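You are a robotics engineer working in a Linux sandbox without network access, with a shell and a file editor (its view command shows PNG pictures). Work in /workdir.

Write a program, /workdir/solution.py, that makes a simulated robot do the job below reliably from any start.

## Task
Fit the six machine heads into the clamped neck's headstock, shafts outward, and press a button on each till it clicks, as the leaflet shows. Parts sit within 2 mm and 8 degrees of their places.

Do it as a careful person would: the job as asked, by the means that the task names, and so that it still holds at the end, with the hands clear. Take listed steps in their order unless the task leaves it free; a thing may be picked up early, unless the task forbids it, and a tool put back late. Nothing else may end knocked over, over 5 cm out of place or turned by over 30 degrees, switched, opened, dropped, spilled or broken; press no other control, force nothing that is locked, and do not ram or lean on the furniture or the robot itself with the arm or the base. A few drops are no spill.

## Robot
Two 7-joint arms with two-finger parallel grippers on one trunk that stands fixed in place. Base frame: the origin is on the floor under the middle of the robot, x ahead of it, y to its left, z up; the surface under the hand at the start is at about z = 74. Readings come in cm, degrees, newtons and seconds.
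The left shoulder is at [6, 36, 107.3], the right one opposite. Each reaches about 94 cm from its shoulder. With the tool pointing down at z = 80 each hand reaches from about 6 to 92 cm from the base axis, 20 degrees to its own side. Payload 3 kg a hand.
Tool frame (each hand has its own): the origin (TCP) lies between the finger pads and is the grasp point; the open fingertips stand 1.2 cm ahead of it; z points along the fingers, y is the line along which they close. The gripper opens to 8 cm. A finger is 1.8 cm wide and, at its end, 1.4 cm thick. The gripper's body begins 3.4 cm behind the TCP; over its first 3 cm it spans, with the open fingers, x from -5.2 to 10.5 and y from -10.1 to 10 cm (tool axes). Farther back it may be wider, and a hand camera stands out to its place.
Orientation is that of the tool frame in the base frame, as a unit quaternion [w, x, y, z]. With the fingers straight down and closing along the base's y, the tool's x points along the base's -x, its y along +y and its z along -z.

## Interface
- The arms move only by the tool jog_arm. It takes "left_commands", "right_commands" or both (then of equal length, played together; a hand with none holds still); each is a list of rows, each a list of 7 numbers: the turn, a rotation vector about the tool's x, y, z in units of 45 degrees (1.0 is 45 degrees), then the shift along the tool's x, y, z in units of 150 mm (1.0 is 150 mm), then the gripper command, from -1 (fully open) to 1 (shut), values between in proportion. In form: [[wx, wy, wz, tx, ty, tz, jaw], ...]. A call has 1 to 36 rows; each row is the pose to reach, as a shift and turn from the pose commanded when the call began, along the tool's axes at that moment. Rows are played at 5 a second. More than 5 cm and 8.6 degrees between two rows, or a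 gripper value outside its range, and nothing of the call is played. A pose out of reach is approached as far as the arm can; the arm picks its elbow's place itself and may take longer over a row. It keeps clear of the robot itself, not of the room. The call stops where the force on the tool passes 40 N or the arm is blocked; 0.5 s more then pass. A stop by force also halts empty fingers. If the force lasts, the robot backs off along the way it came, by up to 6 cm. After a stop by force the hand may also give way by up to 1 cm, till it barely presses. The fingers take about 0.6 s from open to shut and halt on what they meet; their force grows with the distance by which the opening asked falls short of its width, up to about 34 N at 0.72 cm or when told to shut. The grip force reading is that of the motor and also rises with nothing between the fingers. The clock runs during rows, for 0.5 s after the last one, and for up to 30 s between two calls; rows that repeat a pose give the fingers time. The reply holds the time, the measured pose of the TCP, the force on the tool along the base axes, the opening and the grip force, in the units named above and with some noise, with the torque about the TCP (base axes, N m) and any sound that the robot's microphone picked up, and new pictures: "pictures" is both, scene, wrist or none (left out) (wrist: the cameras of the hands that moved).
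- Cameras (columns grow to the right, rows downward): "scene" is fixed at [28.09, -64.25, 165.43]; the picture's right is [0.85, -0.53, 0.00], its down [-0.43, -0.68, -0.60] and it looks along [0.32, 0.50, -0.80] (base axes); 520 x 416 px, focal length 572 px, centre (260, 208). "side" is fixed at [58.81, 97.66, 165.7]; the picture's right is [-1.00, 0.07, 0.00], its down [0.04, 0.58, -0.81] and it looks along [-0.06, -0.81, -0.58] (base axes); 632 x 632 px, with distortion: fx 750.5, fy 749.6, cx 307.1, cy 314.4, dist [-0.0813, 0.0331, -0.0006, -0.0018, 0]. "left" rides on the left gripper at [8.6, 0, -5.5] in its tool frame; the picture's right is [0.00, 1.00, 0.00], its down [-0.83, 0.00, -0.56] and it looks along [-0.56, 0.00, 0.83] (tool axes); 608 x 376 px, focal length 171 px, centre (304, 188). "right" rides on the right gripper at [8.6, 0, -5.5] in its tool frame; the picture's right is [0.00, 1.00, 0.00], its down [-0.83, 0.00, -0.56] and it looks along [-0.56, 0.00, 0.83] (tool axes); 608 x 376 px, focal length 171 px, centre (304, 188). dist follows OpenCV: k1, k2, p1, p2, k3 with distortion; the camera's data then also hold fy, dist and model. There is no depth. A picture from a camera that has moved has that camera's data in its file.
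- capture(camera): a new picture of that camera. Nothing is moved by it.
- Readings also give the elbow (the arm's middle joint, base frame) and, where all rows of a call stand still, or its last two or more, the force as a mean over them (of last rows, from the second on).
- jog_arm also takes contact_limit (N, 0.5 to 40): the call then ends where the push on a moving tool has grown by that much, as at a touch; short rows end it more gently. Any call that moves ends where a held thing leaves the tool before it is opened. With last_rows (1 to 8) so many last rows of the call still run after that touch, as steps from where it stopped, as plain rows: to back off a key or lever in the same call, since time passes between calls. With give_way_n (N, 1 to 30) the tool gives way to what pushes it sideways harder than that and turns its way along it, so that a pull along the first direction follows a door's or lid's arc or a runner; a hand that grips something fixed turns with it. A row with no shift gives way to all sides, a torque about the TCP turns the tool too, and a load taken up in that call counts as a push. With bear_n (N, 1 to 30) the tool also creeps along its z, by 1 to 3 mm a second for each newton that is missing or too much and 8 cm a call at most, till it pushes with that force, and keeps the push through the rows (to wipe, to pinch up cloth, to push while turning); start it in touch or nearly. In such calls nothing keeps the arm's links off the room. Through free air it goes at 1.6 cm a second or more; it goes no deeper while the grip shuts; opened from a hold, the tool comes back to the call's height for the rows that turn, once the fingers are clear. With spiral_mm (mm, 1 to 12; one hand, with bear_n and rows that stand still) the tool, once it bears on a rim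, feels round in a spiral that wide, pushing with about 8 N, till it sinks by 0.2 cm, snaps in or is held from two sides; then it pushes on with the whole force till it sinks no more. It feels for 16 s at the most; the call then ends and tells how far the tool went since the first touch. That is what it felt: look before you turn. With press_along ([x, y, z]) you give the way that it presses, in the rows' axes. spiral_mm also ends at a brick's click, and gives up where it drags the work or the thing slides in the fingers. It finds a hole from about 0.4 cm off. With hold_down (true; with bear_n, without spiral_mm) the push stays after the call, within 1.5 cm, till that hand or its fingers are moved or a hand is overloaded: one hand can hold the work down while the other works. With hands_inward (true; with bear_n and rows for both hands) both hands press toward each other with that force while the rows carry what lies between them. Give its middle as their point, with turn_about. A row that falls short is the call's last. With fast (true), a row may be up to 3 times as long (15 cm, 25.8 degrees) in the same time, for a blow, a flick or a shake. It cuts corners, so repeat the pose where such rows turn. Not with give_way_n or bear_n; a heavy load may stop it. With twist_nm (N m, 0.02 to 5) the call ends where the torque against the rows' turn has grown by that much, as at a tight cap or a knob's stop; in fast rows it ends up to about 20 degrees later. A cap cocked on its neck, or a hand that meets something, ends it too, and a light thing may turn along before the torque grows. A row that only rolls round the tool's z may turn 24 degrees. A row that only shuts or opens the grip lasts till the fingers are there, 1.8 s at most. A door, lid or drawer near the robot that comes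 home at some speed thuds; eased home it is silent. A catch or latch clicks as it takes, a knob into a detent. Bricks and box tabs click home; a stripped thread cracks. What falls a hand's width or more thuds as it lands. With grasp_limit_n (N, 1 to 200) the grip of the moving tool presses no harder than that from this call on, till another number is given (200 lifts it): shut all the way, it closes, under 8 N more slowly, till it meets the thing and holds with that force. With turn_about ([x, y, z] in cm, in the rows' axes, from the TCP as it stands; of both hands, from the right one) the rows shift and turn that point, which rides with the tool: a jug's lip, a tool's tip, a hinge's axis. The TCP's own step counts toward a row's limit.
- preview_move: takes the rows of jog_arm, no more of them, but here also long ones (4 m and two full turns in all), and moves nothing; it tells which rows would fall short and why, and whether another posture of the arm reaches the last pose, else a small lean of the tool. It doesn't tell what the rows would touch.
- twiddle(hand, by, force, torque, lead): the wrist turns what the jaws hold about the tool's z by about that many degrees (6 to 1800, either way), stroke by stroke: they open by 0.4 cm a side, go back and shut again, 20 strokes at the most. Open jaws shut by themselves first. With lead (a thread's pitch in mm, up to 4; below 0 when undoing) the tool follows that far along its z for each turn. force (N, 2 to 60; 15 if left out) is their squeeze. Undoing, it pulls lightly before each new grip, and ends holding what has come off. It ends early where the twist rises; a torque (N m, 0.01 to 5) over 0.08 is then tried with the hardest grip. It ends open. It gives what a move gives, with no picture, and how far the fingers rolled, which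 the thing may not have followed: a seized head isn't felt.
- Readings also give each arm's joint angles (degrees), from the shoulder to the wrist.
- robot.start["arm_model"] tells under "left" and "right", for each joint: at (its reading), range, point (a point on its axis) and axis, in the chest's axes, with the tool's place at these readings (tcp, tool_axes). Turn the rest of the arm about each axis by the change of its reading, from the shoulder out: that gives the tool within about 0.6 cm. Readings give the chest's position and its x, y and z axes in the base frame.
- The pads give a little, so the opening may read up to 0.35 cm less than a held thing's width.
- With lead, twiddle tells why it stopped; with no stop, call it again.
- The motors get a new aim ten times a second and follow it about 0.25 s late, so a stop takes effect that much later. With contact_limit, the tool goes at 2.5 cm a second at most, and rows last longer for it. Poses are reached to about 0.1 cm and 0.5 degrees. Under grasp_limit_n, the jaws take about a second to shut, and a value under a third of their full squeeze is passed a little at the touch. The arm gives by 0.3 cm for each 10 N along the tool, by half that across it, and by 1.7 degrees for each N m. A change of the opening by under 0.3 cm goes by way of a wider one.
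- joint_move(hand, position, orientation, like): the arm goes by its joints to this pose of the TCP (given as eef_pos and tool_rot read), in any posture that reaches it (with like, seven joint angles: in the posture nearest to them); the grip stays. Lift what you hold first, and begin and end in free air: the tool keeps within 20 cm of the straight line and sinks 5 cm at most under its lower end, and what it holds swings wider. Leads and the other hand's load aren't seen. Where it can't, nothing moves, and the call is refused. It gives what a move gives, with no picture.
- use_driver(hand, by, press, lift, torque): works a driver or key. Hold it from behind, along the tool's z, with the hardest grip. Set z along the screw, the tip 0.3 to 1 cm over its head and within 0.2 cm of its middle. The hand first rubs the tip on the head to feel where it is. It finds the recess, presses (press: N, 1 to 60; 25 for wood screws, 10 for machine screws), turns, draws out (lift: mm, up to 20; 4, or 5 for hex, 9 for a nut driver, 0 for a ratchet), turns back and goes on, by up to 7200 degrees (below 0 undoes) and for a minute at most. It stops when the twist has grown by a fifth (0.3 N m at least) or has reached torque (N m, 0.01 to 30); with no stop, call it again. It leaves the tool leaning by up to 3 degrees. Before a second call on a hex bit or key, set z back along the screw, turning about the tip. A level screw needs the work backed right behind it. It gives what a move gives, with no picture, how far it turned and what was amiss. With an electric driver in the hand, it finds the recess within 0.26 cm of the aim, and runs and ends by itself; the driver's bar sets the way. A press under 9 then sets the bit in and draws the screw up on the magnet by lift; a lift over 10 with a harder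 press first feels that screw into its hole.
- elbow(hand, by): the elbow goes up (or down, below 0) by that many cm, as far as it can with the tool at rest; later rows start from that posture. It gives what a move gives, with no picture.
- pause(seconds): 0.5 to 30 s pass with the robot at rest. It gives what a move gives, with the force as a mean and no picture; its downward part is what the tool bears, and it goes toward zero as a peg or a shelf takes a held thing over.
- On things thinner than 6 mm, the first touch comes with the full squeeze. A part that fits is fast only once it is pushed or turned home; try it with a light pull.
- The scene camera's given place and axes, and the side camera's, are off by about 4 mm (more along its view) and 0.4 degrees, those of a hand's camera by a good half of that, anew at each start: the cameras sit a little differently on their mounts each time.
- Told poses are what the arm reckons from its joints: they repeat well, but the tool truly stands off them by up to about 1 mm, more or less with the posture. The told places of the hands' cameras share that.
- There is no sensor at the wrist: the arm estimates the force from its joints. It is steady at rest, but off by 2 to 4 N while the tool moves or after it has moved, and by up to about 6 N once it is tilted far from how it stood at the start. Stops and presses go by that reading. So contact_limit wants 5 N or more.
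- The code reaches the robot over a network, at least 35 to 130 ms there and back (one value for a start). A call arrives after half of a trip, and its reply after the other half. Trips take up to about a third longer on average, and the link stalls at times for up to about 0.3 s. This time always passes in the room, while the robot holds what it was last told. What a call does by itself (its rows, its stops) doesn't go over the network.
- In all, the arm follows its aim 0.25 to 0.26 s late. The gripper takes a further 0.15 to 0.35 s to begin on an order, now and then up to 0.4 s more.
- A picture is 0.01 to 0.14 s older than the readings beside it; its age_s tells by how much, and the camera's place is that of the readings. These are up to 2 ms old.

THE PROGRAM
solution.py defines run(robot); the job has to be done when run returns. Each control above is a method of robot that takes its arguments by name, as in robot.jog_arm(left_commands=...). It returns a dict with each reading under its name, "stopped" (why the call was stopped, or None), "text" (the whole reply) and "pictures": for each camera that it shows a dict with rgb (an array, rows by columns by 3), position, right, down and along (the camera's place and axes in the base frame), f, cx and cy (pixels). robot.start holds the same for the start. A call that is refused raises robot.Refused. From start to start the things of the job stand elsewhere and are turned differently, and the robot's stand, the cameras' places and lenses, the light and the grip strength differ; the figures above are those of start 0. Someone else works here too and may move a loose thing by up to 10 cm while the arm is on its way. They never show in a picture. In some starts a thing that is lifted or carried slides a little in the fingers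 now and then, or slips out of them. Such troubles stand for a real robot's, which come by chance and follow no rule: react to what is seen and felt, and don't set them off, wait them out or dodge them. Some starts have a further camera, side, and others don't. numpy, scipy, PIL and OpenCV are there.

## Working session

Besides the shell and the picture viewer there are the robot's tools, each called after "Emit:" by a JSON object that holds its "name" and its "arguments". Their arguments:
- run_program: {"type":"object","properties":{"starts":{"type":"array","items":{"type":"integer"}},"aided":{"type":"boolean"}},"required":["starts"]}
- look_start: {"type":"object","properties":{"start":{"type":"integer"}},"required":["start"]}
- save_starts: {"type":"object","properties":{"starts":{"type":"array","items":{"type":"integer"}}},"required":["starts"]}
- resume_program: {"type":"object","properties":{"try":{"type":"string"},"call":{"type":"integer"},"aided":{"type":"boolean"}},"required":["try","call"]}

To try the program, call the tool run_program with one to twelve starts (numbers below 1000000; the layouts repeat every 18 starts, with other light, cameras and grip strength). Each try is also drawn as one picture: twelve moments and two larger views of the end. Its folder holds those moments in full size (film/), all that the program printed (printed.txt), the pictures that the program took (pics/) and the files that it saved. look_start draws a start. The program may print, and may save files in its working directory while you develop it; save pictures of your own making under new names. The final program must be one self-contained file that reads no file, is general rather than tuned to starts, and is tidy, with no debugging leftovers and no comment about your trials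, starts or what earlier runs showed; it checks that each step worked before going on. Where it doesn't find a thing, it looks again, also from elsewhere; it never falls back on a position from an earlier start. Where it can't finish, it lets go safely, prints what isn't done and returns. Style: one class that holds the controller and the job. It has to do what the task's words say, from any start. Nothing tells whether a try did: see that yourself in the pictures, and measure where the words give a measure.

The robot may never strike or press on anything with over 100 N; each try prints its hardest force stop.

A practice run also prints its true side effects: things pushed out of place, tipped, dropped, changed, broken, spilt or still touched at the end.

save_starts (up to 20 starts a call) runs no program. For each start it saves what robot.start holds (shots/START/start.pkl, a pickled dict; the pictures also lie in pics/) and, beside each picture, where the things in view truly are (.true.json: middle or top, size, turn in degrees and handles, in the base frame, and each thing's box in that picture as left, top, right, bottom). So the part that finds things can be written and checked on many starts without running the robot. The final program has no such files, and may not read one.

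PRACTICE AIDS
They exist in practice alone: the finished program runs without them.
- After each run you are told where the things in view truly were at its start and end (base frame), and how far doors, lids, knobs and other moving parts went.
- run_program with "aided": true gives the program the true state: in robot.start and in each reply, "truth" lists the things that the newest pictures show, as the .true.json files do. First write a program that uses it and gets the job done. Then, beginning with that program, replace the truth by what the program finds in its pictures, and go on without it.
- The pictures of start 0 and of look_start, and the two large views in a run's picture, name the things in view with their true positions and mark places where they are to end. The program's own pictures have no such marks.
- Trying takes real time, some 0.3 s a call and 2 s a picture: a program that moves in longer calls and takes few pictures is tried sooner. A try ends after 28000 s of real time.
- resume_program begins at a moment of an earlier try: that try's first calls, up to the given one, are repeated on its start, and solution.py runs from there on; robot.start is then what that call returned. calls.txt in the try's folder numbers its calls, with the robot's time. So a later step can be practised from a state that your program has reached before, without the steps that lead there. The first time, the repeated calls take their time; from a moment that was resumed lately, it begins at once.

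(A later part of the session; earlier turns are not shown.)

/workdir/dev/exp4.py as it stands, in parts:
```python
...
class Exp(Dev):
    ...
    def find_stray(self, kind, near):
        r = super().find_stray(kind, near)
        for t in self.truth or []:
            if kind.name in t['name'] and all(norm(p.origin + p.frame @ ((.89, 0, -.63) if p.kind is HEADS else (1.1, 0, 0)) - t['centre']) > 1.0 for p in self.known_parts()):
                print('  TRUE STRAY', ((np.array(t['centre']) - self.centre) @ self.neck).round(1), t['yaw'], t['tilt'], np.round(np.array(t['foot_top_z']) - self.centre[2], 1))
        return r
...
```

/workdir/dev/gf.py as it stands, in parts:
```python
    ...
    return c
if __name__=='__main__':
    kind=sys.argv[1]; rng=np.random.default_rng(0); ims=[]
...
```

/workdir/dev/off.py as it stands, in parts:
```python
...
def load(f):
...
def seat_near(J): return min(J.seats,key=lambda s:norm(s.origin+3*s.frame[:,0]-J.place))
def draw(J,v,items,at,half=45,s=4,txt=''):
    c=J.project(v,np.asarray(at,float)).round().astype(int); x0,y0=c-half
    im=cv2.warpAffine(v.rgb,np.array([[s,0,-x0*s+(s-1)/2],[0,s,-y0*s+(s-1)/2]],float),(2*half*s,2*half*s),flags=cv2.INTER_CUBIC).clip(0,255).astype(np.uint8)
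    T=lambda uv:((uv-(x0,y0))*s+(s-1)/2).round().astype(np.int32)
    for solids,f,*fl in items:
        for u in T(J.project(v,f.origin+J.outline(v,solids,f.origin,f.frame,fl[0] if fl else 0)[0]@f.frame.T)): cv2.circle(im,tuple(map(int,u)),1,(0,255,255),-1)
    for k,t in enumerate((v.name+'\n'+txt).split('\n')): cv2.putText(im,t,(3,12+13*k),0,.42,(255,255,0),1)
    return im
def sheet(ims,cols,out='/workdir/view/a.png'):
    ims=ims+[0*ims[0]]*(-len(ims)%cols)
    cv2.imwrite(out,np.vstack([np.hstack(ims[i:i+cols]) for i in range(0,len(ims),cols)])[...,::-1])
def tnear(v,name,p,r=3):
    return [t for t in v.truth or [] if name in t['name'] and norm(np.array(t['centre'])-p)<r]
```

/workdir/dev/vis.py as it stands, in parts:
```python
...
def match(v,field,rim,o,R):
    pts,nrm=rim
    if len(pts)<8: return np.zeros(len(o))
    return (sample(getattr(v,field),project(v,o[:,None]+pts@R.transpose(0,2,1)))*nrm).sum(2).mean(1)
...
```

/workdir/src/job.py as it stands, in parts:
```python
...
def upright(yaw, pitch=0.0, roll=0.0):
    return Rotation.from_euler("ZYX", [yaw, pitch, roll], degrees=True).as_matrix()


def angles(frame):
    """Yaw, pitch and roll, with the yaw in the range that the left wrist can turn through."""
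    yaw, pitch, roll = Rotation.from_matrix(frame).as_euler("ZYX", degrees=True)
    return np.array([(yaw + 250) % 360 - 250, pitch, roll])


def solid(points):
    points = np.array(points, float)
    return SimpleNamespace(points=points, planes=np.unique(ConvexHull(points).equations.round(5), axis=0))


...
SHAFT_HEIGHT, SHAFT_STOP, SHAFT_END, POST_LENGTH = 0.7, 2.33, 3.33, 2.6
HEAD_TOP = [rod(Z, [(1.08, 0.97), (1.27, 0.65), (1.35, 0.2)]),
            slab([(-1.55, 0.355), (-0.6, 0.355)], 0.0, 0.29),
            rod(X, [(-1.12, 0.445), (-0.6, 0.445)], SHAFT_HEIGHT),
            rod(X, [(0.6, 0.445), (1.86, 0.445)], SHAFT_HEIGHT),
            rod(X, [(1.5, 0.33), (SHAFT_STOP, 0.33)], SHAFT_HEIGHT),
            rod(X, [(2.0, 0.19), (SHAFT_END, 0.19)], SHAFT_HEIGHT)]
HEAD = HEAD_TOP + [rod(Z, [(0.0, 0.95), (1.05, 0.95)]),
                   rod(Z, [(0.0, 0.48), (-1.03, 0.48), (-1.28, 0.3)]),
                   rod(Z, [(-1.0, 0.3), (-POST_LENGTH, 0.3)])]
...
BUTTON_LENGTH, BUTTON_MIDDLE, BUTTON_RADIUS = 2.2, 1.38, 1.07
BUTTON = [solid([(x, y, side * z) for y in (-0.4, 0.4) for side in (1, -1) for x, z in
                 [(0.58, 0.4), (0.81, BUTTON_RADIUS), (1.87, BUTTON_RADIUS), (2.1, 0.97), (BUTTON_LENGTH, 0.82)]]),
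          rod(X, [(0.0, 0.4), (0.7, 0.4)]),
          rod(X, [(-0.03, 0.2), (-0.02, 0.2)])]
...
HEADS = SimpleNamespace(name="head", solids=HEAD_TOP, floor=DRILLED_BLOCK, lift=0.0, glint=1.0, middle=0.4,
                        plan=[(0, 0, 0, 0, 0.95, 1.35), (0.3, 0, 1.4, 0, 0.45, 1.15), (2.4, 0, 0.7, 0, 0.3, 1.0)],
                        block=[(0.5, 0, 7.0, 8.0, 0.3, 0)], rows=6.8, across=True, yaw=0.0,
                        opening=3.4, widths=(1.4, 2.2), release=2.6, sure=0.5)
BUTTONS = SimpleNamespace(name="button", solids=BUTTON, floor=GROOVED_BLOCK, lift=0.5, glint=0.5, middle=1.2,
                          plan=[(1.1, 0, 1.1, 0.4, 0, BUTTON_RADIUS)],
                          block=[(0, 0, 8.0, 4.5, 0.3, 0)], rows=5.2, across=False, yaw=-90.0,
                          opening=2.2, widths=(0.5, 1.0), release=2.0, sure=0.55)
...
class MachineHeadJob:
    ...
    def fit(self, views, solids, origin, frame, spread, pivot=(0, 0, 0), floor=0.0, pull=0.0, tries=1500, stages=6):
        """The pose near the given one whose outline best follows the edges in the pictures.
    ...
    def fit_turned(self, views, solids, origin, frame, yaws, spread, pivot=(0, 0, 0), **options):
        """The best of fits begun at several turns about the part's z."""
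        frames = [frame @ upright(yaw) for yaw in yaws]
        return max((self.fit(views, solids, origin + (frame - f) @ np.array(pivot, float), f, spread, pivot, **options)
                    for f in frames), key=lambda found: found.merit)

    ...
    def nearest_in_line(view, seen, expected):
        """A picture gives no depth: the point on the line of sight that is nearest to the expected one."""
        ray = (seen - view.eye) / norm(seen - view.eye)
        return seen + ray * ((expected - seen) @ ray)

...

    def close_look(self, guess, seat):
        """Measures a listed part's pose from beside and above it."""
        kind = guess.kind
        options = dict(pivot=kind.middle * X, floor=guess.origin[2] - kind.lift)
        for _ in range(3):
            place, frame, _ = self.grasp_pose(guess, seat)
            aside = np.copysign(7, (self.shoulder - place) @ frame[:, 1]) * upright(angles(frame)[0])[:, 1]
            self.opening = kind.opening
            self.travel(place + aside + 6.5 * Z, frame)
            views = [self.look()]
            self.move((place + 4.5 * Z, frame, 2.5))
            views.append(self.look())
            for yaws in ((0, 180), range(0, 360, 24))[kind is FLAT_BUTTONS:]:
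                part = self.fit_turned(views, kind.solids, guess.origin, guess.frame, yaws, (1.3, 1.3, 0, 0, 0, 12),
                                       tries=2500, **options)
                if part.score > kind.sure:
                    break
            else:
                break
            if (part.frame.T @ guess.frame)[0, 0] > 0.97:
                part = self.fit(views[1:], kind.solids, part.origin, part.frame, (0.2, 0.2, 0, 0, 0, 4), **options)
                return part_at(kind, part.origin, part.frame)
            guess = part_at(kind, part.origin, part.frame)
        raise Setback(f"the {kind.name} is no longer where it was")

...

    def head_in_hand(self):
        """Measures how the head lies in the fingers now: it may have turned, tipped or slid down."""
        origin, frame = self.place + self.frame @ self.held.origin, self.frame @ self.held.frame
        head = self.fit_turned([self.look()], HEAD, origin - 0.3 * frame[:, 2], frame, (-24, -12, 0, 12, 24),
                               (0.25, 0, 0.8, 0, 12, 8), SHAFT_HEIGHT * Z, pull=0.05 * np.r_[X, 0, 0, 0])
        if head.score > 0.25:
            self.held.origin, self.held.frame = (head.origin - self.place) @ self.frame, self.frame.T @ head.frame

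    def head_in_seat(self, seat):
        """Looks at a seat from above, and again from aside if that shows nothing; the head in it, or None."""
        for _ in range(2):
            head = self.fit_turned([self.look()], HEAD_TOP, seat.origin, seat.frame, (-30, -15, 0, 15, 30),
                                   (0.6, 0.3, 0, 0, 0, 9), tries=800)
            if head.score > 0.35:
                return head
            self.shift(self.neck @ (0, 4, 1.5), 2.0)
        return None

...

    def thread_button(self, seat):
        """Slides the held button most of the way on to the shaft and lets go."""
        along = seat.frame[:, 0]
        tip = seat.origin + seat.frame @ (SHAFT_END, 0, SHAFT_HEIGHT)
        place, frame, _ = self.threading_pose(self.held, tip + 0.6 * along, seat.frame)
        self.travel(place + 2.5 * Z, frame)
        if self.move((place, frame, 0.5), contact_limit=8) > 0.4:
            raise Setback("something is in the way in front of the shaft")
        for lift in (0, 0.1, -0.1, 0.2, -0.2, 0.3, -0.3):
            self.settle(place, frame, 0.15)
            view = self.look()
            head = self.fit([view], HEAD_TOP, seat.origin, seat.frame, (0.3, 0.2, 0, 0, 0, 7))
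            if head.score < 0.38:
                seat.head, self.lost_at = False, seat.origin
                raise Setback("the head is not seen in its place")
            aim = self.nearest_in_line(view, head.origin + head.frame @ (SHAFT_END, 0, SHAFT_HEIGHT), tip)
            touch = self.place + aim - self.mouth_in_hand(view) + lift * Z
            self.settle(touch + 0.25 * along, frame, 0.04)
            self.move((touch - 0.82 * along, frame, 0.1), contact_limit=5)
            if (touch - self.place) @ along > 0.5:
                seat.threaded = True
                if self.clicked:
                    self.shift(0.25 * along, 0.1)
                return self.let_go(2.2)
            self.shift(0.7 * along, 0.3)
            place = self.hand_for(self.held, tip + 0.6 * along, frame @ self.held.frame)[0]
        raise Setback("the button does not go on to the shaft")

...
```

```bash
cd /workdir/dev && cat > /tmp/s.py <<'E'
import sys; sys.path.insert(0,'/workdir/dev')
from off import *
fs=sorted(glob.glob('/workdir/runs/027_start18/v*inspect*.pkl'))[:10]
ims=[];ims2=[]
for f in fs:
    J,v=load(f); seat=seat_near(J) if 'seat' not in dir() or len(ims) in (0,4) else seat
    head=J.fit([v],HEAD_TOP[:-1],seat.origin,seat.frame,(0.3,0.2,0,0,0,8))
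    home=head.origin+head.frame@(SHAFT_STOP,0,SHAFT_HEIGHT)
    b=max((J.fit([v],BUTTON[:2],home+0.3*head.frame[:,0],head.frame@upright(0,0,r),(0.5,0.08,0.08,16,4,4),tries=800) for r in range(0,180,30)),key=lambda f:f.merit)
    ims.append(draw(J,v,[(BUTTON[:2],b)],home+head.frame[:,0],half=40,s=4,txt='%.2f roll %.0f'%(b.score,angles(b.frame)[2]%180-90)))
    ims2.append(draw(J,v,[],home+head.frame[:,0],half=40,s=4))
sheet(ims[:5]+ims2[:5]+ims[5:]+ims2[5:],5)
E
python3 /tmp/s.py
```

```text
(no output)
```

View /workdir/view/a.png

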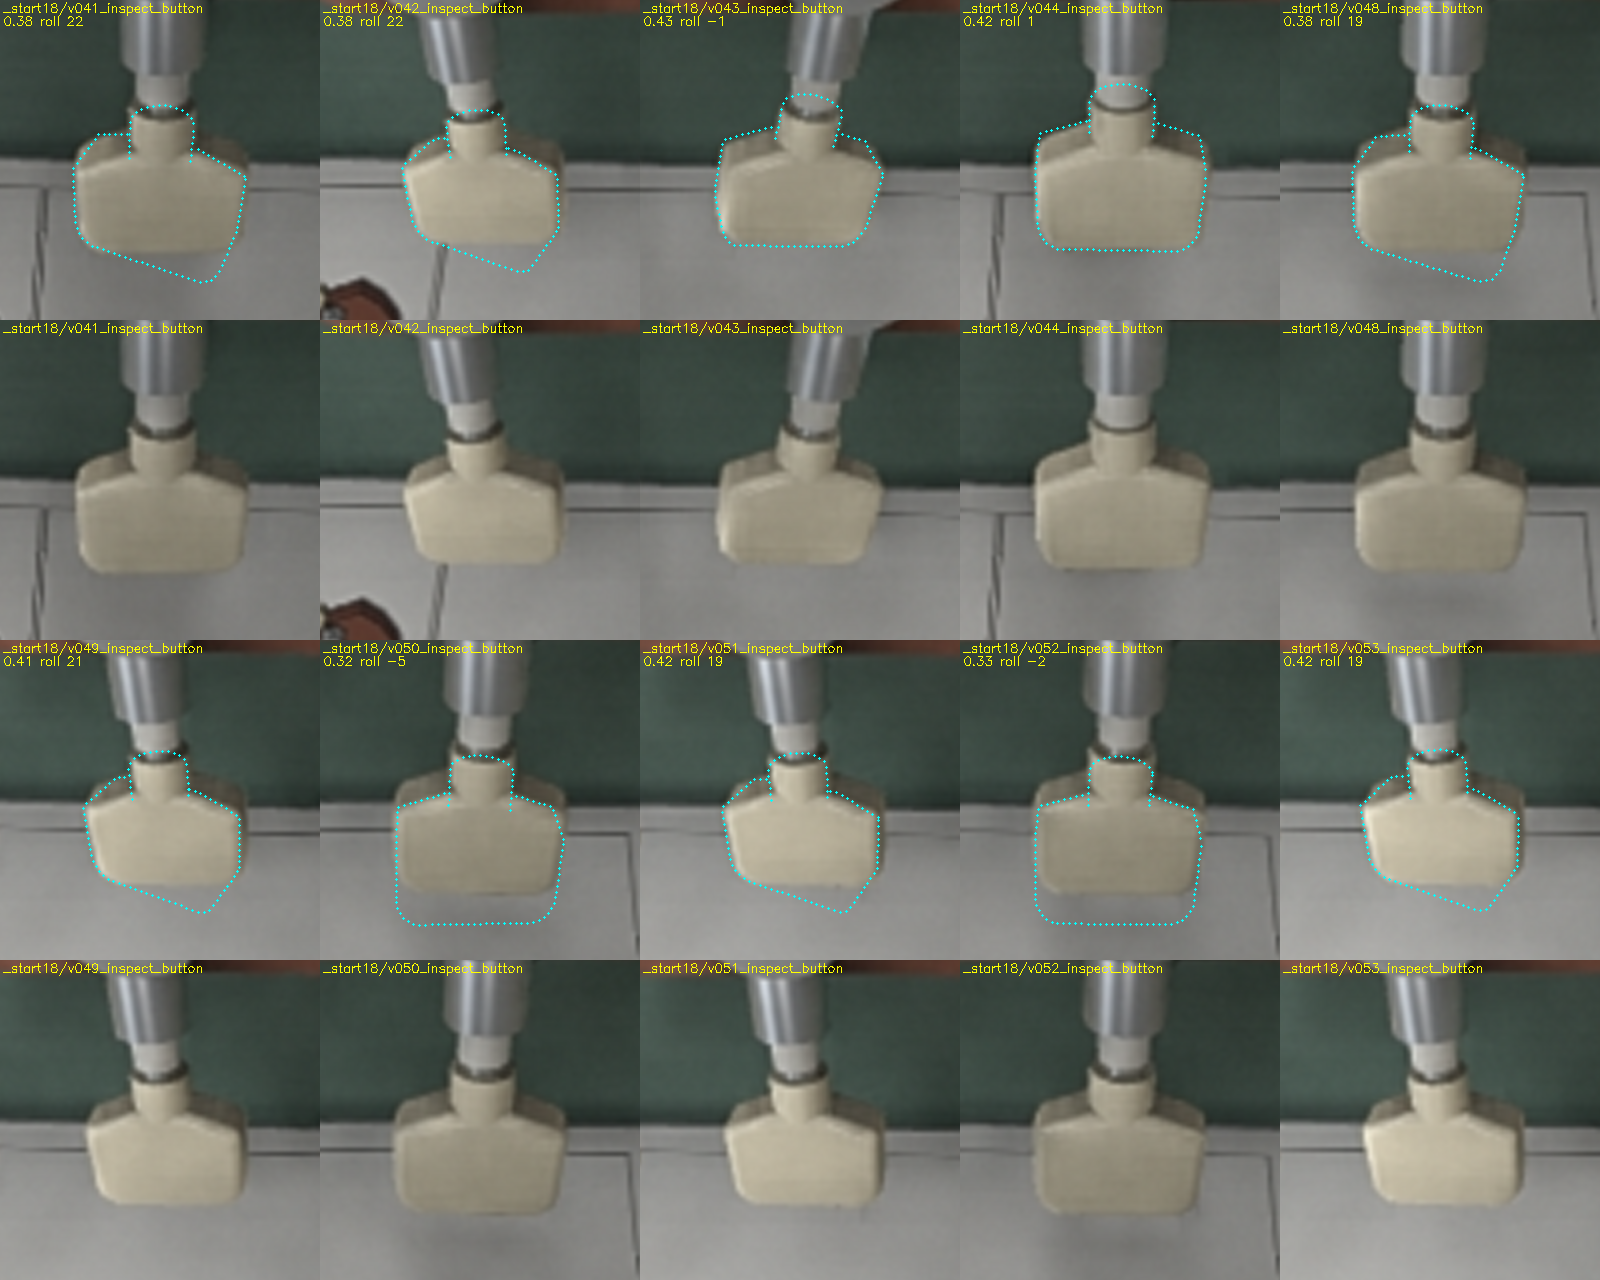

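```bash
cd /workdir/dev && cat > /tmp/s.py <<'E'
import sys; sys.path.insert(0,'/workdir/dev')
from off import *
ims=[]
ds=sorted(glob.glob('/workdir/runs/01[56]_*')+glob.glob('/workdir/runs/027_*'))
for d in ds:
    fs=sorted(glob.glob(d+'/v*inspect*.pkl')+glob.glob(d+'/v*on_shaft*.pkl'))
    for f in (fs[0],fs[min(len(fs)-1,10)]):
        J,v=load(f); seat=seat_near(J)
        ims.append(draw(J,v,[],seat.origin+seat.frame@(3.2,0,.7),half=45,s=2))
sheet(ims,9)
E
python3 /tmp/s.py; grep -h "push_button" /workdir/runs/027_start19/printed.txt | head -12 | cut -c1-200
```

```text
  j170 t276 travel<push_button n5 [74.45 -0.94 81.64] [0. 0. 0.] F [-0.4 -1.3  1.5] op 0.0  
  j171 t276 settle<push_button n2 [74.12 -1.08 81.56] [0. 0. 0.] F [ 0.4 -1.   0.8] op 0.0  
  j172 t278 settle<push_button n2 [74.09 -0.93 81.57] [0. 0. 0.] F [-0.1 -1.4  0.5] op 0.0  
  j173 t278 settle<push_button n2 [74.13 -1.1  81.66] [0. 0. 0.] F [-0.7 -1.3  0.6] op 0.0  
  j174 t281 push_button<fit_button n10 [73.4  -0.92 81.68] [-0.5 -0.1  0. ] F [ 3.9 -1.2  1.4] op 0.0  ['heard: snap']
      true push_button []
  j175 t283 push_button<fit_button n4 [74.24 -1.03 81.51] [0. 0. 0.] F [-2.4 -1.2  1.1] op 0.0  
      true push_button []
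  j178 t287 travel<push_button n5 [74.49 -1.   81.67] [ 0.  -0.1  0. ] F [-1.1 -0.3  1.8] op 0.0  
  j179 t288 settle<push_button n2 [74.1  -1.01 81.55] [0. 0. 0.] F [-1.  -0.6  0.6] op 0.0  
  j180 t290 push_button<fit_button n11 [73.4  -0.82 81.71] [ 0.1 -0.1 -0. ] F [ 2.4 -0.9  0. ] op 0.0  
      true push_button []
```

View /workdir/view/a.png

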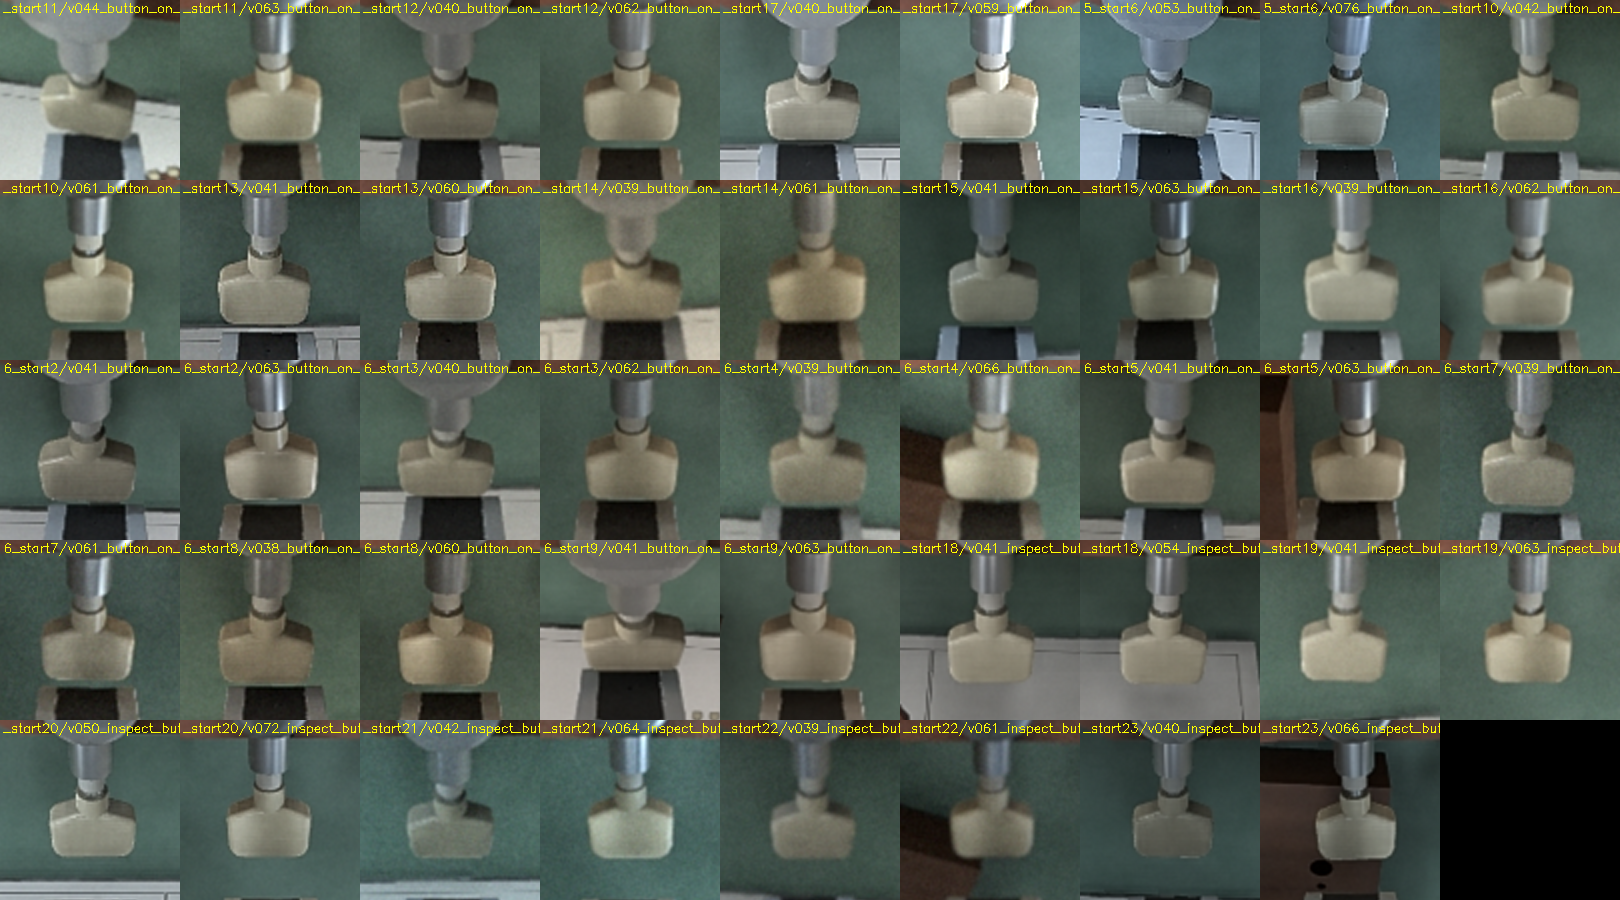

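```bash
cd /workdir/dev && cat > bi.py <<'E'
from off import *
import sys, pickle, os
def dataset():
    out=[]
    for d in sorted(glob.glob('/workdir/runs/01[69]_*')+glob.glob('/workdir/runs/02[17]_*')):
        fs=sorted(glob.glob(d+'/v*inspect*.pkl')+glob.glob(d+'/v*on_shaft*.pkl'))
        if d.endswith('start18'): fs=fs[:22]
        else: fs=fs[:9]+fs[9:14:3]
        for f in fs:
            J,v=load(f); k=J.seats.index(seat_near(J))
            if d.endswith('start18'): k=0 if fs.index(f)<4 else 1
            seat=J.seats[k]
            if v.truth:
                ts=tnear(v,'button',seat.origin+seat.frame@(3.5,0,.7),1.0)
                if not ts: continue
                span=np.ptp(ts[0]['foot_top_z'])
            else: span=.85
            neg=k%3<2 and not any(n=='button' and norm(o-J.seats[k+1].origin)<3 for n,_,o,_ in pickle.load(open(f,'rb')).get('known',[])) and not tnear(v,'button',J.seats[k+1].origin+seat.frame@(3.5,0,.7),2)
            head=J.fit([v],HEAD_TOP[:-1],seat.origin,seat.frame,(0.3,0.2,0,0,0,8))
            out.append((f,k,span,neg,head))
    return out
if not os.path.exists('/tmp/bi.pkl'): pickle.dump(dataset(),open('/tmp/bi.pkl','wb'))
D=pickle.load(open('/tmp/bi.pkl','rb'))
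def edges(v,k,blur,kl=1.0):
    root=16*np.sqrt(v.rgb)
    if k==0: soft=cv2.GaussianBlur(root,(0,0),.6); n=3
    else:
        lg=np.log(cv2.GaussianBlur(v.rgb,(0,0),blur)+8)
        soft=np.dstack([kl*cv2.GaussianBlur(root.mean(2),(0,0),.6),k*(lg[...,0]-lg[...,1]),k*(lg[...,1]-lg[...,2])]); n=1
    gx,gy=(cv2.Sobel(soft,-1,*o,scale=1/8) for o in ((1,0),(0,1)))
    xx,yy,xy=(gx*gx).sum(2)/n,(gy*gy).sum(2)/n,(gx*gy).sum(2)/n
    en=(xx+yy+16)[...,None]
    v.edges=np.dstack([xx-yy,2*xy])/en; v.sharp=v.edges*(en/100)**.25; v.wide=cv2.GaussianBlur(v.sharp,(0,0),1.2)
PROF=[(0.6,0.4),(0.85,1.0),(1.87,1.0),(2.07,0.92),(2.15,0.8)]
FACES=[solid([(x,s*y,side*z) for y in (.42,.43) for side in (1,-1) for x,z in PROF]) for s in (1,-1)]
def ev(k,blur,kl,faces):
    S=BUTTON[:2]+(FACES if faces else []); P=[];N=[]
    for f,i,span,neg,head in D:
        J,v=load(f); edges(v,k,blur,kl)
        def fits(o,fr):
            home=o+fr@(SHAFT_STOP,0,SHAFT_HEIGHT)
            return [J.fit([v],S,home+0.3*fr[:,0],fr@upright(0,0,r),(0.5,0.08,0.08,16,4,4),tries=800,stages=5) for r in range(0,180,30)]
        bs=fits(head.origin,head.frame); roll=np.array([angles(b.frame)[2]%180-90 for b in bs]); m=np.array([b.merit for b in bs]); j=m.argmax()
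        P.append((span,roll[j],bs[j].score,(m[abs(roll)<9].max(initial=0)-m[abs(roll)>=13].max())/m.max(),'start18' in f))
        if neg: s=J.seats[i+1]; N.append(max(fits(s.origin,s.frame),key=lambda b:b.merit).score)
    P=np.array(P); N=np.array(N); F=P[P[:,0]<.95]; G=F[F[:,4]==1]
    print((k,blur,kl,faces),'n',len(F),'wrong',(abs(F[:,1])>8).sum(),'roll sd %.1f'%F[abs(F[:,1])<8,1].std(),'score',np.percentile(F[:,2],[0,5,50]),'margin',np.percentile(F[:,3],[0,5,50]),'s18',G[:,2].min().round(2),G[:,3].min().round(2),'neg',len(N),np.percentile(N,[50,95,100]),flush=True)
if __name__=='__main__':
    for a in eval(sys.argv[1]): ev(*a)
E
python3 -c "import bi; print(len(bi.D))"; export OMP_NUM_THREADS=1; (python3 bi.py '[(0,0,1,0),(0,0,1,1),(200,.8,1,0)]' > /tmp/o1 &  python3 bi.py '[(200,.8,1,1),(300,1.0,.7,0),(300,1.0,.7,1)]' > /tmp/o2; wait); cat /tmp/o1 /tmp/o2
```

```text
251
(0, 0, 1, 0) n 247 wrong 24 roll sd 1.7 score [0.32 0.38 0.57] margin [-1.   -0.09  0.17] s18 0.32 -1.0 neg 195 [0.07 0.23 0.36]
(0, 0, 1, 1) n 247 wrong 3 roll sd 1.8 score [0.31 0.38 0.53] margin [-0.95  0.04  0.19] s18 0.31 -0.02 neg 195 [0.07 0.22 0.35]
(200, 0.8, 1, 0) n 247 wrong 1 roll sd 1.4 score [0.53 0.56 0.69] margin [-0.01  0.07  0.13] s18 0.53 0.05 neg 195 [0.11 0.26 0.51]
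(200, 0.8, 1, 1) n 247 wrong 0 roll sd 1.6 score [0.43 0.53 0.63] margin [0.04 0.07 0.17] s18 0.55 0.05 neg 195 [0.11 0.31 0.57]
(300, 1.0, 0.7, 0) n 247 wrong 0 roll sd 1.3 score [0.55 0.61 0.71] margin [0.   0.06 0.11] s18 0.6 0.07 neg 195 [0.12 0.26 0.52]
(300, 1.0, 0.7, 1) n 247 wrong 1 roll sd 1.4 score [0.43 0.54 0.65] margin [-0.96  0.09  0.14] s18 0.61 0.11 neg 195 [0.13 0.32 0.61]
```

```bash
cd /workdir/dev && cat > /tmp/s.py <<'E'
import sys; sys.path.insert(0,'/workdir/dev')
from bi import *
P=[];N=[]
S=BUTTON[:2]
for f,i,span,neg,head in D:
    J,v=load(f); edges(v,300,1.0,.7)
    def fits(o,fr):
        home=o+fr@(SHAFT_STOP,0,SHAFT_HEIGHT)
        return [J.fit([v],S,home+0.3*fr[:,0],fr@upright(0,0,r),(0.5,0.08,0.08,16,4,4),tries=800,stages=5) for r in range(0,180,30)]
    bs=fits(head.origin,head.frame); roll=np.array([angles(b.frame)[2]%180-90 for b in bs]); m=np.array([b.merit for b in bs]); j=m.argmax()
    if span<.95:
        o=np.where(abs(roll)>=13,m,0).argmax(); mg=(m[abs(roll)<9].max(initial=0)-m[o])/m.max()
        P.append((mg,draw(J,v,[(S,bs[o])],head.origin+head.frame@(3.3,0,.7),half=40,s=3,txt='mg %.2f roll %.0f'%(mg,roll[o]))))
    else: print('nonflat',f[-40:],span,roll[j].round(1),bs[j].score.round(2))
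    if neg:
        s=J.seats[i+1]; b=max(fits(s.origin,s.frame),key=lambda b:b.merit)
        N.append((-b.score,draw(J,v,[(S,b)],s.origin+s.frame@(3.3,0,.7),half=40,s=3,txt='%.2f'%b.score)))
    P=sorted(P,key=lambda x:x[0])[:6];N=sorted(N,key=lambda x:x[0])[:6]
sheet([x[1] for x in P+N],6)
E
python3 /tmp/s.py
```

```text
nonflat uns/016_start16/v045_button_on_shaft.pkl 1.1000000000000085 -0.5 0.64
nonflat uns/016_start16/v046_button_on_shaft.pkl 1.9000000000000057 -34.8 0.7
nonflat uns/016_start16/v047_button_on_shaft.pkl 1.9000000000000057 -35.1 0.7
nonflat runs/016_start4/v059_button_on_shaft.pkl 1.1000000000000085 1.7 0.64
```

View /workdir/view/a.png

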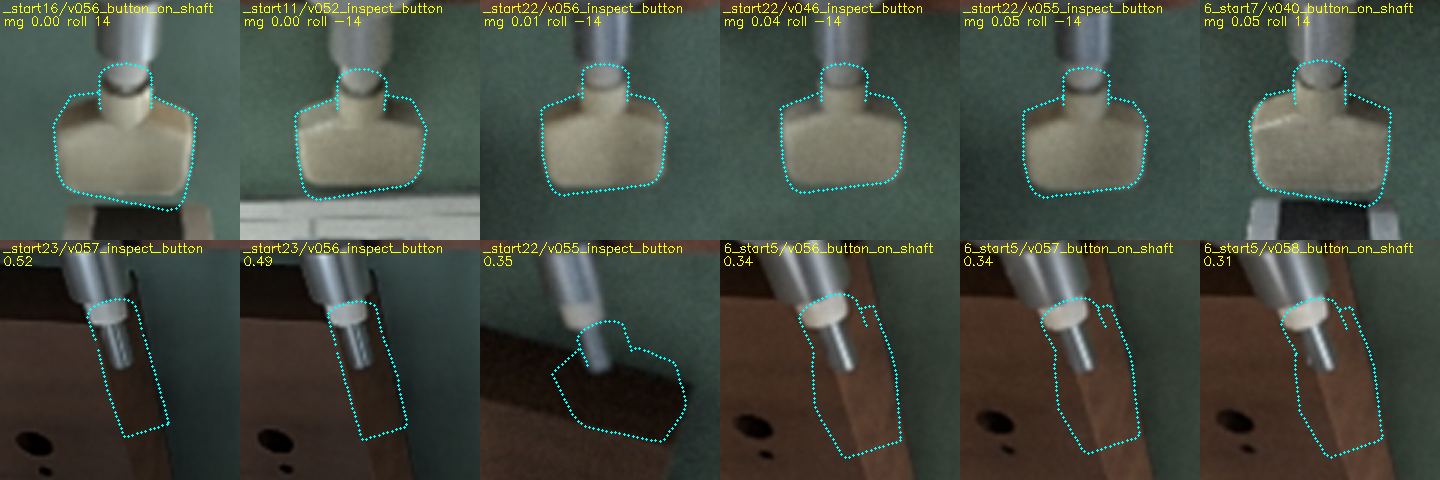

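```bash
cd /workdir/dev && cat > allfit.py <<'E'
from bi import *
def tpose(t,head,yaw):
    fr=upright(yaw); return np.array(t['centre'])-fr@((.89,0,-.63) if head else (1.1,0,0)),fr
def run(par):
    R={}
    def add(k,*v): R.setdefault(k,[]).append(v)
    def L(f):
        J,v=load(f); edges(v,*par); return J,v
    rng=np.random.default_rng(0)
    for d in sorted(glob.glob('/workdir/runs/01[69]_*')):
        fs=sorted(glob.glob(d+'/v*.pkl')); gone={'head':[],'button':[]}
        for i,f in enumerate(fs):
            n=f.split('/')[-1][5:-4]
            if n=='close_look' and 'close_look' in fs[i-1] and 'close_look' not in fs[i+1]:
                J,v=L(f); v0=L(fs[i-1])[1]
                kind=HEADS if 'head' in fs[i+1] else BUTTONS
                ts=[t for t in v.truth if kind.name in t['name'] and t['centre'][2]<77]
                if not ts: continue
                t=min(ts,key=lambda t:norm((t['centre']-J.place)[:2])); yaw=angles(J.frame)[0]
                o,fr=tpose(t,kind is HEADS,yaw); o[2]=J.centre[2]+kind.floor+kind.lift
                opt=dict(pivot=kind.middle*X,floor=o[2]-kind.lift); g=o+np.r_[rng.uniform(-.4,.4,2),0]
                a,b=(J.fit_turned([v0,v],kind.solids,g,fr,(y,),(1.3,1.3,0,0,0,12),tries=2500,**opt) for y in (0,180))
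                p=J.fit([v],kind.solids,a.origin,a.frame,(.2,.2,0,0,0,4),**opt)
                add('close '+kind.name,a.score,1-b.merit/a.merit,*((p.origin-o)@fr)[:2],(angles(p.frame)[0]-t['yaw']+45)%90-45 if kind is HEADS else angles(p.frame)[0]-yaw)
                if gone[kind.name] and norm(gone[kind.name][-1]-o)<7:
                    add('close NEG '+kind.name,J.fit_turned([v0,v],kind.solids,gone[kind.name][-1],fr,(0,180),(1.3,1.3,0,0,0,12),tries=2500,**opt).score)
                gone[kind.name].append(o)
            elif n=='head_in_seat':
                J,v=L(f); s=min(J.seats,key=lambda s:norm(s.origin-J.place))
                for q in J.seats:
                    if norm(q.origin-s.origin)>4.2: continue
                    ts=tnear(v,'head',q.origin+q.frame@(.9,0,-.6),1.0)
                    if q is s and ts or q is not s and not ts:
                        h=J.fit_turned([v],HEAD_TOP,q.origin,q.frame,(-30,-15,0,15,30),(0.6,0.3,0,0,0,9),tries=800)
                        if ts: add('seat',h.score,*((h.origin-q.origin)@q.frame)[:2],(angles(h.frame)[0]-ts[0]['yaw']+45)%90-45)
                        else: add('seat NEG',h.score)
            elif n=='head_in_hand':
                J,v=L(f); o,fr=J.place+J.frame@J.held.origin,J.frame@J.held.frame
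                h=J.fit_turned([v],HEAD,o-.3*fr[:,2],fr,(-24,-12,0,12,24),(0.25,0,0.8,0,12,8),SHAFT_HEIGHT*Z,pull=0.05*np.r_[X,0,0,0])
                t=tnear(v,'head',J.place,3)
                if t: add('hand',h.score,*((h.origin+h.frame@(.89,0,-.63)-t[0]['centre'])@fr),(angles(h.frame)[0]-t[0]['yaw']+45)%90-45)
            elif n=='thread_button':
                J,v=L(f); s=seat_near(J); h=J.fit([v],HEAD_TOP,s.origin,s.frame,(0.3,0.2,0,0,0,7))
                tip=s.origin+s.frame@(SHAFT_END,0,SHAFT_HEIGHT)
                aim=J.nearest_in_line(v,h.origin+h.frame@(SHAFT_END,0,SHAFT_HEIGHT),tip)
                e,up=J.place+J.frame@J.held.origin,J.frame[:,2]
                b=J.fit([v],BUTTON,e-.3*up,J.frame@J.held.frame,(0.3,0.15,0.6,0,6,0),BUTTON_MIDDLE*X,pull=0.1*np.r_[X,0,0,0])
                m=J.nearest_in_line(v,b.origin,e)
                add('thread',h.score,b.score,*((aim-tip)@s.frame),*((m-e)@s.frame),(e-b.origin)@up,*((aim-tip-m+e)@s.frame))
    return {k:np.array(v) for k,v in R.items()}
if __name__=='__main__':
    par=eval(sys.argv[1]); R=run(par); pickle.dump(R,open('/tmp/af%s.pkl'%sys.argv[2],'wb')); print(par)
    for k,v in R.items(): print('%-17s'%k,len(v),'min',v.min(0),'med',np.median(v,0),'max',v.max(0),'sd',v.std(0))
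E
export OMP_NUM_THREADS=1; (python3 allfit.py '(0,0,1)' a > /tmp/o1 2>&1 &  python3 allfit.py '(300,1.0,.7)' b > /tmp/o2 2>&1; wait); cat /tmp/o1 /tmp/o2 | sed 's/  */ /g'
```

```text
(0, 0, 1)
close head 84 min [ 0.51 0.32 -0.08 -0.11 -1.13] med [ 0.61 0.41 0.07 -0.01 -0.14] max [0.68 0.5 0.18 0.14 0.71] sd [0.04 0.04 0.05 0.05 0.45]
hand 84 min [ 0.18 -0.17 -0.19 -1.16 -9.07] med [ 0.36 0.05 -0. 0.02 0.02] max [0.52 0.22 0.12 0.2 3.35] sd [0.08 0.07 0.05 0.15 1.87]
seat 107 min [ 0.39 -0.02 -0.06 -2.57] med [0.56 0.08 0.02 0.34] max [0.67 0.45 0.17 1.91] sd [0.05 0.05 0.04 0.69]
seat NEG 72 min [0.07] med [0.12] max [0.17] sd [0.02]
close NEG head 49 min [0.06] med [0.08] max [0.1] sd [0.01]
close button 83 min [ 0.61 0.03 -0.19 -0.1 -6.39] med [ 0.75 0.13 -0.01 0.02 -0.4 ] max [0.82 0.23 0.09 0.19 1.57] sd [0.05 0.04 0.06 0.06 1.38]
thread 90 min [ 0.29 0.31 -0.03 -0.16 -0.03 -0.18 -0.1 -0.19 -0.16 -0.04 -0.17 -0.05] med [ 0.63 0.58 0.02 -0.02 0.02 0. 0. 0. 0.04 0.02 -0.03 0.02] max [0.74 0.78 0.14 0.58 0.16 0.06 0.13 0.07 0.4 0.17 0.59 0.17] sd [0.07 0.09 0.03 0.11 0.03 0.04 0.04 0.04 0.08 0.04 0.12 0.05]
close NEG button 45 min [0.12] med [0.16] max [0.45] sd [0.07]
(300, 1.0, 0.7)
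close head 84 min [ 0.54 0.28 -0.09 -0.11 -1.2 ] med [ 0.61 0.39 0.06 -0. -0.2 ] max [0.66 0.47 0.16 0.14 0.61] sd [0.03 0.04 0.05 0.06 0.44]
hand 84 min [ 0.32 -0.14 -0.1 -0.15 -1.63] med [ 0.47 0.07 -0. -0. 0.35] max [0.57 0.25 0.11 0.19 3.46] sd [0.04 0.07 0.04 0.08 0.86]
seat 107 min [ 0.5 -0.04 -0.05 -0.92] med [0.62 0.06 0.02 0.22] max [0.67 0.45 0.2 1.32] sd [0.02 0.05 0.04 0.51]
seat NEG 72 min [0.08] med [0.13] max [0.18] sd [0.02]
close NEG head 49 min [0.06] med [0.1] max [0.16] sd [0.02]
close button 83 min [ 0.68 -0. -0.19 -0.11 -5.93] med [ 0.75 0.11 -0.02 0.02 -0.41] max [0.81 0.23 0.09 0.19 1.91] sd [0.03 0.05 0.06 0.06 1.42]
thread 90 min [ 0.35 0.38 -0.04 -0.16 -0.04 -0.16 -0.09 -0.17 -0.12 -0.05 -0.15 -0.05] med [ 0.7 0.72 0.02 -0.01 0.02 0.01 -0. 0.01 0.04 0.01 -0.03 0.01] max [0.76 0.87 0.15 0.58 0.16 0.06 0.12 0.08 0.33 0.15 0.62 0.15] sd [0.06 0.1 0.03 0.11 0.03 0.03 0.05 0.04 0.07 0.04 0.12 0.04]
close NEG button 45 min [0.13] med [0.24] max [0.48] sd [0.08]
```

```bash
cd /workdir/dev && python3 - <<'E'
import pickle,numpy as np
np.set_printoptions(precision=2,suppress=True,linewidth=200)
a,b=(pickle.load(open('/tmp/af%s.pkl'%k,'rb')) for k in 'ab')
t=b['thread']; i=np.argsort(t[:,0])[:5]; print(i); print(t[i]); print(a['thread'][i])
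i=np.argsort(t[:,1])[:5]; print(i); print(t[i]); print(a['thread'][i])
print('diff sd',(t-a['thread']).std(0),'mean',(t-a['thread']).mean(0),'max',abs(t-a['thread']).max(0))
c=b['close button']; i=np.argsort(c[:,1])[:8]; print(i,c[i,1],a['close button'][i,1]); i=np.argsort(c[:,4])[:5]; print(i,c[i,4])
E
cat > cb.py <<'E'
from allfit import *
def go(par,S):
    R=[];N=[];rng=np.random.default_rng(0)
    for d in sorted(glob.glob('/workdir/runs/01[69]_*')):
        fs=sorted(glob.glob(d+'/v*.pkl')); gone=[]
        for i,f in enumerate(fs):
            if 'close_look' in f and 'close_look' in fs[i-1] and 'close_look' not in fs[i+1] and 'head' not in fs[i+1]:
                J,v=load(f); v0=load(fs[i-1])[1]; edges(v,*par); edges(v0,*par); kind=BUTTONS
                ts=[t for t in v.truth if kind.name in t['name'] and t['centre'][2]<77]
                t=min(ts,key=lambda t:norm((t['centre']-J.place)[:2])); yaw=angles(J.frame)[0]
                o,fr=tpose(t,0,yaw); o[2]=J.centre[2]+kind.floor+kind.lift
                opt=dict(pivot=kind.middle*X,floor=o[2]-kind.lift); g=o+np.r_[rng.uniform(-.4,.4,2),0]
                a,b=(J.fit_turned([v0,v],S,g,fr,(y,),(1.3,1.3,0,0,0,12),tries=2500,**opt) for y in (0,180))
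                p=J.fit([v],S,a.origin,a.frame,(.2,.2,0,0,0,4),**opt)
                by=[t for t in v.truth if 'grooved' in t['name']][0]['yaw']
                R.append((a.score,1-b.merit/a.merit,*((p.origin-o)@fr)[:2],(angles(p.frame)[0]-by+90)%180-90,(angles(a.frame)[0]-by+90)%180-90))
                if gone and norm(gone[-1]-o)<7: N.append(J.fit_turned([v0,v],S,gone[-1],fr,(0,180),(1.3,1.3,0,0,0,12),tries=2500,**opt).score)
                gone.append(o)
    v=np.array(R); print(par,len(S),'min',v.min(0),'med',np.median(v,0),'max',v.max(0),'sd',v.std(0),'neg',max(N),flush=True)
go(*eval(sys.argv[1]))
E
export OMP_NUM_THREADS=1; (python3 cb.py '(300,1.0,.7),BUTTON' > /tmp/o1 2>&1 &  python3 cb.py '(300,1.0,.7),BUTTON+FACES' > /tmp/o2 2>&1; wait); cat /tmp/o1 /tmp/o2 | sed 's/  */ /g'
```

```text
[50 49 47 48 83]
[[ 0.35  0.75  0.11  0.58  0.16  0.02 -0.03  0.02 -0.01  0.1   0.61  0.14]
 [ 0.38  0.64  0.11  0.58  0.16  0.02 -0.05  0.02  0.04  0.09  0.62  0.14]
 [ 0.53  0.47  0.15  0.08  0.15 -0.   -0.02 -0.    0.01  0.15  0.1   0.15]
 [ 0.54  0.54  0.08  0.36  0.11  0.03 -0.02  0.03 -0.01  0.05  0.38  0.07]
 [ 0.65  0.38  0.01 -0.07  0.02  0.01  0.03  0.03 -0.01 -0.01 -0.1  -0.01]]
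[[ 0.29  0.62  0.12  0.53  0.16  0.01 -0.02  0.01  0.04  0.11  0.55  0.15]
 [ 0.31  0.61  0.11  0.58  0.16 -0.   -0.01 -0.    0.04  0.11  0.59  0.16]
 [ 0.5   0.53  0.14  0.09  0.14 -0.02  0.   -0.02  0.06  0.17  0.09  0.17]
 [ 0.53  0.63  0.12  0.37  0.14  0.   -0.03  0.    0.02  0.11  0.41  0.14]
 [ 0.54  0.38  0.01 -0.09  0.03  0.01  0.03  0.03 -0.03 -0.   -0.13 -0.  ]]
[ 5 83 47 54 53]
[[ 0.7   0.38  0.02 -0.01  0.03  0.02  0.05  0.02  0.07  0.   -0.06  0.01]
 [ 0.65  0.38  0.01 -0.07  0.02  0.01  0.03  0.03 -0.01 -0.01 -0.1  -0.01]
 [ 0.53  0.47  0.15  0.08  0.15 -0.   -0.02 -0.    0.01  0.15  0.1   0.15]
 [ 0.69  0.47  0.   -0.01  0.   -0.01  0.07 -0.01  0.04  0.01 -0.08  0.01]
 [ 0.69  0.48  0.01 -0.05  0.01  0.02  0.07  0.02  0.03 -0.01 -0.13 -0.01]]
[[ 0.6   0.31  0.02 -0.04  0.03  0.    0.05  0.    0.07  0.02 -0.09  0.03]
 [ 0.54  0.38  0.01 -0.09  0.03  0.01  0.03  0.03 -0.03 -0.   -0.13 -0.  ]
 [ 0.5   0.53  0.14  0.09  0.14 -0.02  0.   -0.02  0.06  0.17  0.09  0.17]
 [ 0.65  0.59  0.   -0.01  0.01 -0.02  0.06 -0.02  0.1   0.02 -0.07  0.03]
 [ 0.6   0.47  0.02 -0.06  0.02 -0.    0.04 -0.    0.07  0.02 -0.1   0.02]]
diff sd [0.03 0.08 0.   0.02 0.   0.01 0.01 0.01 0.03 0.01 0.02 0.01] mean [ 0.07  0.12 -0.01  0.01 -0.01  0.01  0.    0.01 -0.   -0.01  0.01 -0.01] max [0.15 0.25 0.04 0.06 0.04 0.03 0.05 0.03 0.08 0.06 0.06 0.07]
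[71 48 27 24 50  5 19  2] [-0.    0.03  0.03  0.03  0.04  0.04  0.04  0.04] [0.05 0.07 0.04 0.13 0.08 0.07 0.08 0.08]
[76 73 74 75 79] [-5.93 -4.56 -4.43 -4.31 -3.  ]
(300, 1.0, 0.7) 3 min [ 0.68 -0. -0.2 -0.11 -2.05 -1.51] med [ 0.74 0.11 -0.01 0.01 -0.1 0.28] max [0.81 0.23 0.09 0.19 1.95 2.48] sd [0.03 0.04 0.06 0.06 0.9 0.8 ] neg 0.48166079819202423
(300, 1.0, 0.7) 5 min [ 0.67 0.01 -0.2 -0.09 -2.31 -1.72] med [ 0.73 0.09 -0.01 0.02 -0.13 0.26] max [0.78 0.15 0.08 0.19 1.95 1.43] sd [0.03 0.03 0.06 0.06 0.84 0.74] neg 0.4677625000476837
```

```bash
cd /workdir && python3 - <<'E'
import re,glob,numpy as np
np.set_printoptions(precision=1,suppress=True,linewidth=200)
for d in sorted(glob.glob('runs/019_*')+glob.glob('runs/021_*')+glob.glob('runs/027_*')):
    prev=None; out=[]
    for l in open(d+'/printed.txt'):
        m=re.match(r'  j\d+ t\d+ (\S+) n(\d+) \[(.*?)\] \[(.*?)\] F \[(.*?)\](.*)',l)
        if not m: continue
        F=np.array(m[5].split(),float); yaw=float(m[4].split()[0])
        if m[1].startswith('push_button') and int(m[2])>=8: out.append('%s%.0f/%.0f%s'%('n' if abs(yaw)>90 else 'f',(F-prev)[0]*np.cos(np.radians(yaw)),F[0]*np.cos(np.radians(yaw)),'*' if 'snap' in m[6] else ''))
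        prev=F
    print(d[-8:],' '.join(out))
E
grep -h -A14 'slipped' runs/027_start20/printed.txt | grep -v '^  j\|miss\|LOOK' | cut -c1-160; grep -B4 'slipped' runs/027_start20/printed.txt | cut -c1-200;  grep  'STRAY\|SEIZ\|EXAM' runs/027_start20/printed.txt | cut -c1-200
```

```text
_start11 f4/5* f5/5 f4/4* f5/5* n3/3* n3/2* n3/3*
9_start4 f5/5* f4/3* f1/3* n4/4* n5/5* n4/4 n3/4*
1_start1 f4/3* f3/3 f2/3* f3/5* f5/5 n5/5* n3/3 n3/3* n3/3 n-0/2* f3/2 f3/2 n4/5 n3/3
1_start3 f2/4* f4/3* f2/3 f1/2 f5/4* f1/2 n3/4* n1/2 n3/2* n6/4 f2/2 f1/1 n4/5
_start18 f4/3*
_start19 f5/4* f3/2 f5/5* f3/2 f4/4* n5/7* n4/4* n3/4 n4/4* n4/3
_start20 f4/4* f4/5* f2/3* n4/4* n3/4 n3/3* n3/3* n3/4
_start21 f4/4* f5/4* f4/3* n3/5* n3/3* n2/2 n4/3*
_start22 f2/3* f3/3* f2/2 f3/3* n3/4* n5/5* n6/7*
_start23 f3/3* f3/4* f1/1* n4/4* n6/6* n7/9*
far hole 1: the part slipped out of the fingers
SIGHT [[57.1, -4.4, 75.4], [64.3, -4.3, 75.6], [66.3, 18.0, 76.5], [82.5, -29.4, 77.0]]
EXAMINE button [ 5.67 29.99 -3.77] call 172
--
near hole 3: the part slipped out of the fingers
SIGHT [[57.1, -4.4, 75.5], [64.3, -4.4, 75.5], [71.8, 8.3, 76.7], [81.2, -26.6, 79.1]]
EXAMINE button [11.14 20.31 -3.56] call 355
      miss [-0.04 -0.03 -0.01]
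  j166 t250 set_fingers<fetch n2 [67.35 18.82 78.89] [-96.2   0.1  -0.4] F [ 0.4 -0.2 -1. ] op 0.79  
  j167 t252 travel<thread_button n26 [62.68 18.79 88.4 ] [-96.2   0.2   0.1] F [-0.9  0.1 -0.3] op 0.0 stopped in row 7 (left hand): the held thing left the tool; the commanded pose is now the measure
      true travel []
far hole 1: the part slipped out of the fingers
--
      miss [-0.03  0.    0.01]
  j349 t584 set_fingers<fetch n2 [71.57  7.85 78.97] [-94.9   0.1  -0.1] F [ 0.8 -0.2 -1.2] op 0.75  
  j350 t586 travel<thread_button n24 [62.49  7.89 88.43] [-95.1   0.1   0.6] F [ 0.5 -0.9 -0.2] op 0.0 stopped in row 9 (left hand): the held thing left the tool; the commanded pose is now the measure
      true travel []
near hole 3: the part slipped out of the fingers
EXAMINE button [ 5.67 29.99 -3.77] call 172
  STRAYFIT True 0.85 [ 4.7  30.8  -4.02] [-38.   2. -92.] 
  SEIZED [-38.   0.  -0.] 2.09
EXAMINE button [11.14 20.31 -3.56] call 355
  STRAYFIT True 0.75 [11.03 21.51 -3.83] [ -93.    2. -174.] 
  SEIZED [-3.  0. -0.] 2.16
```

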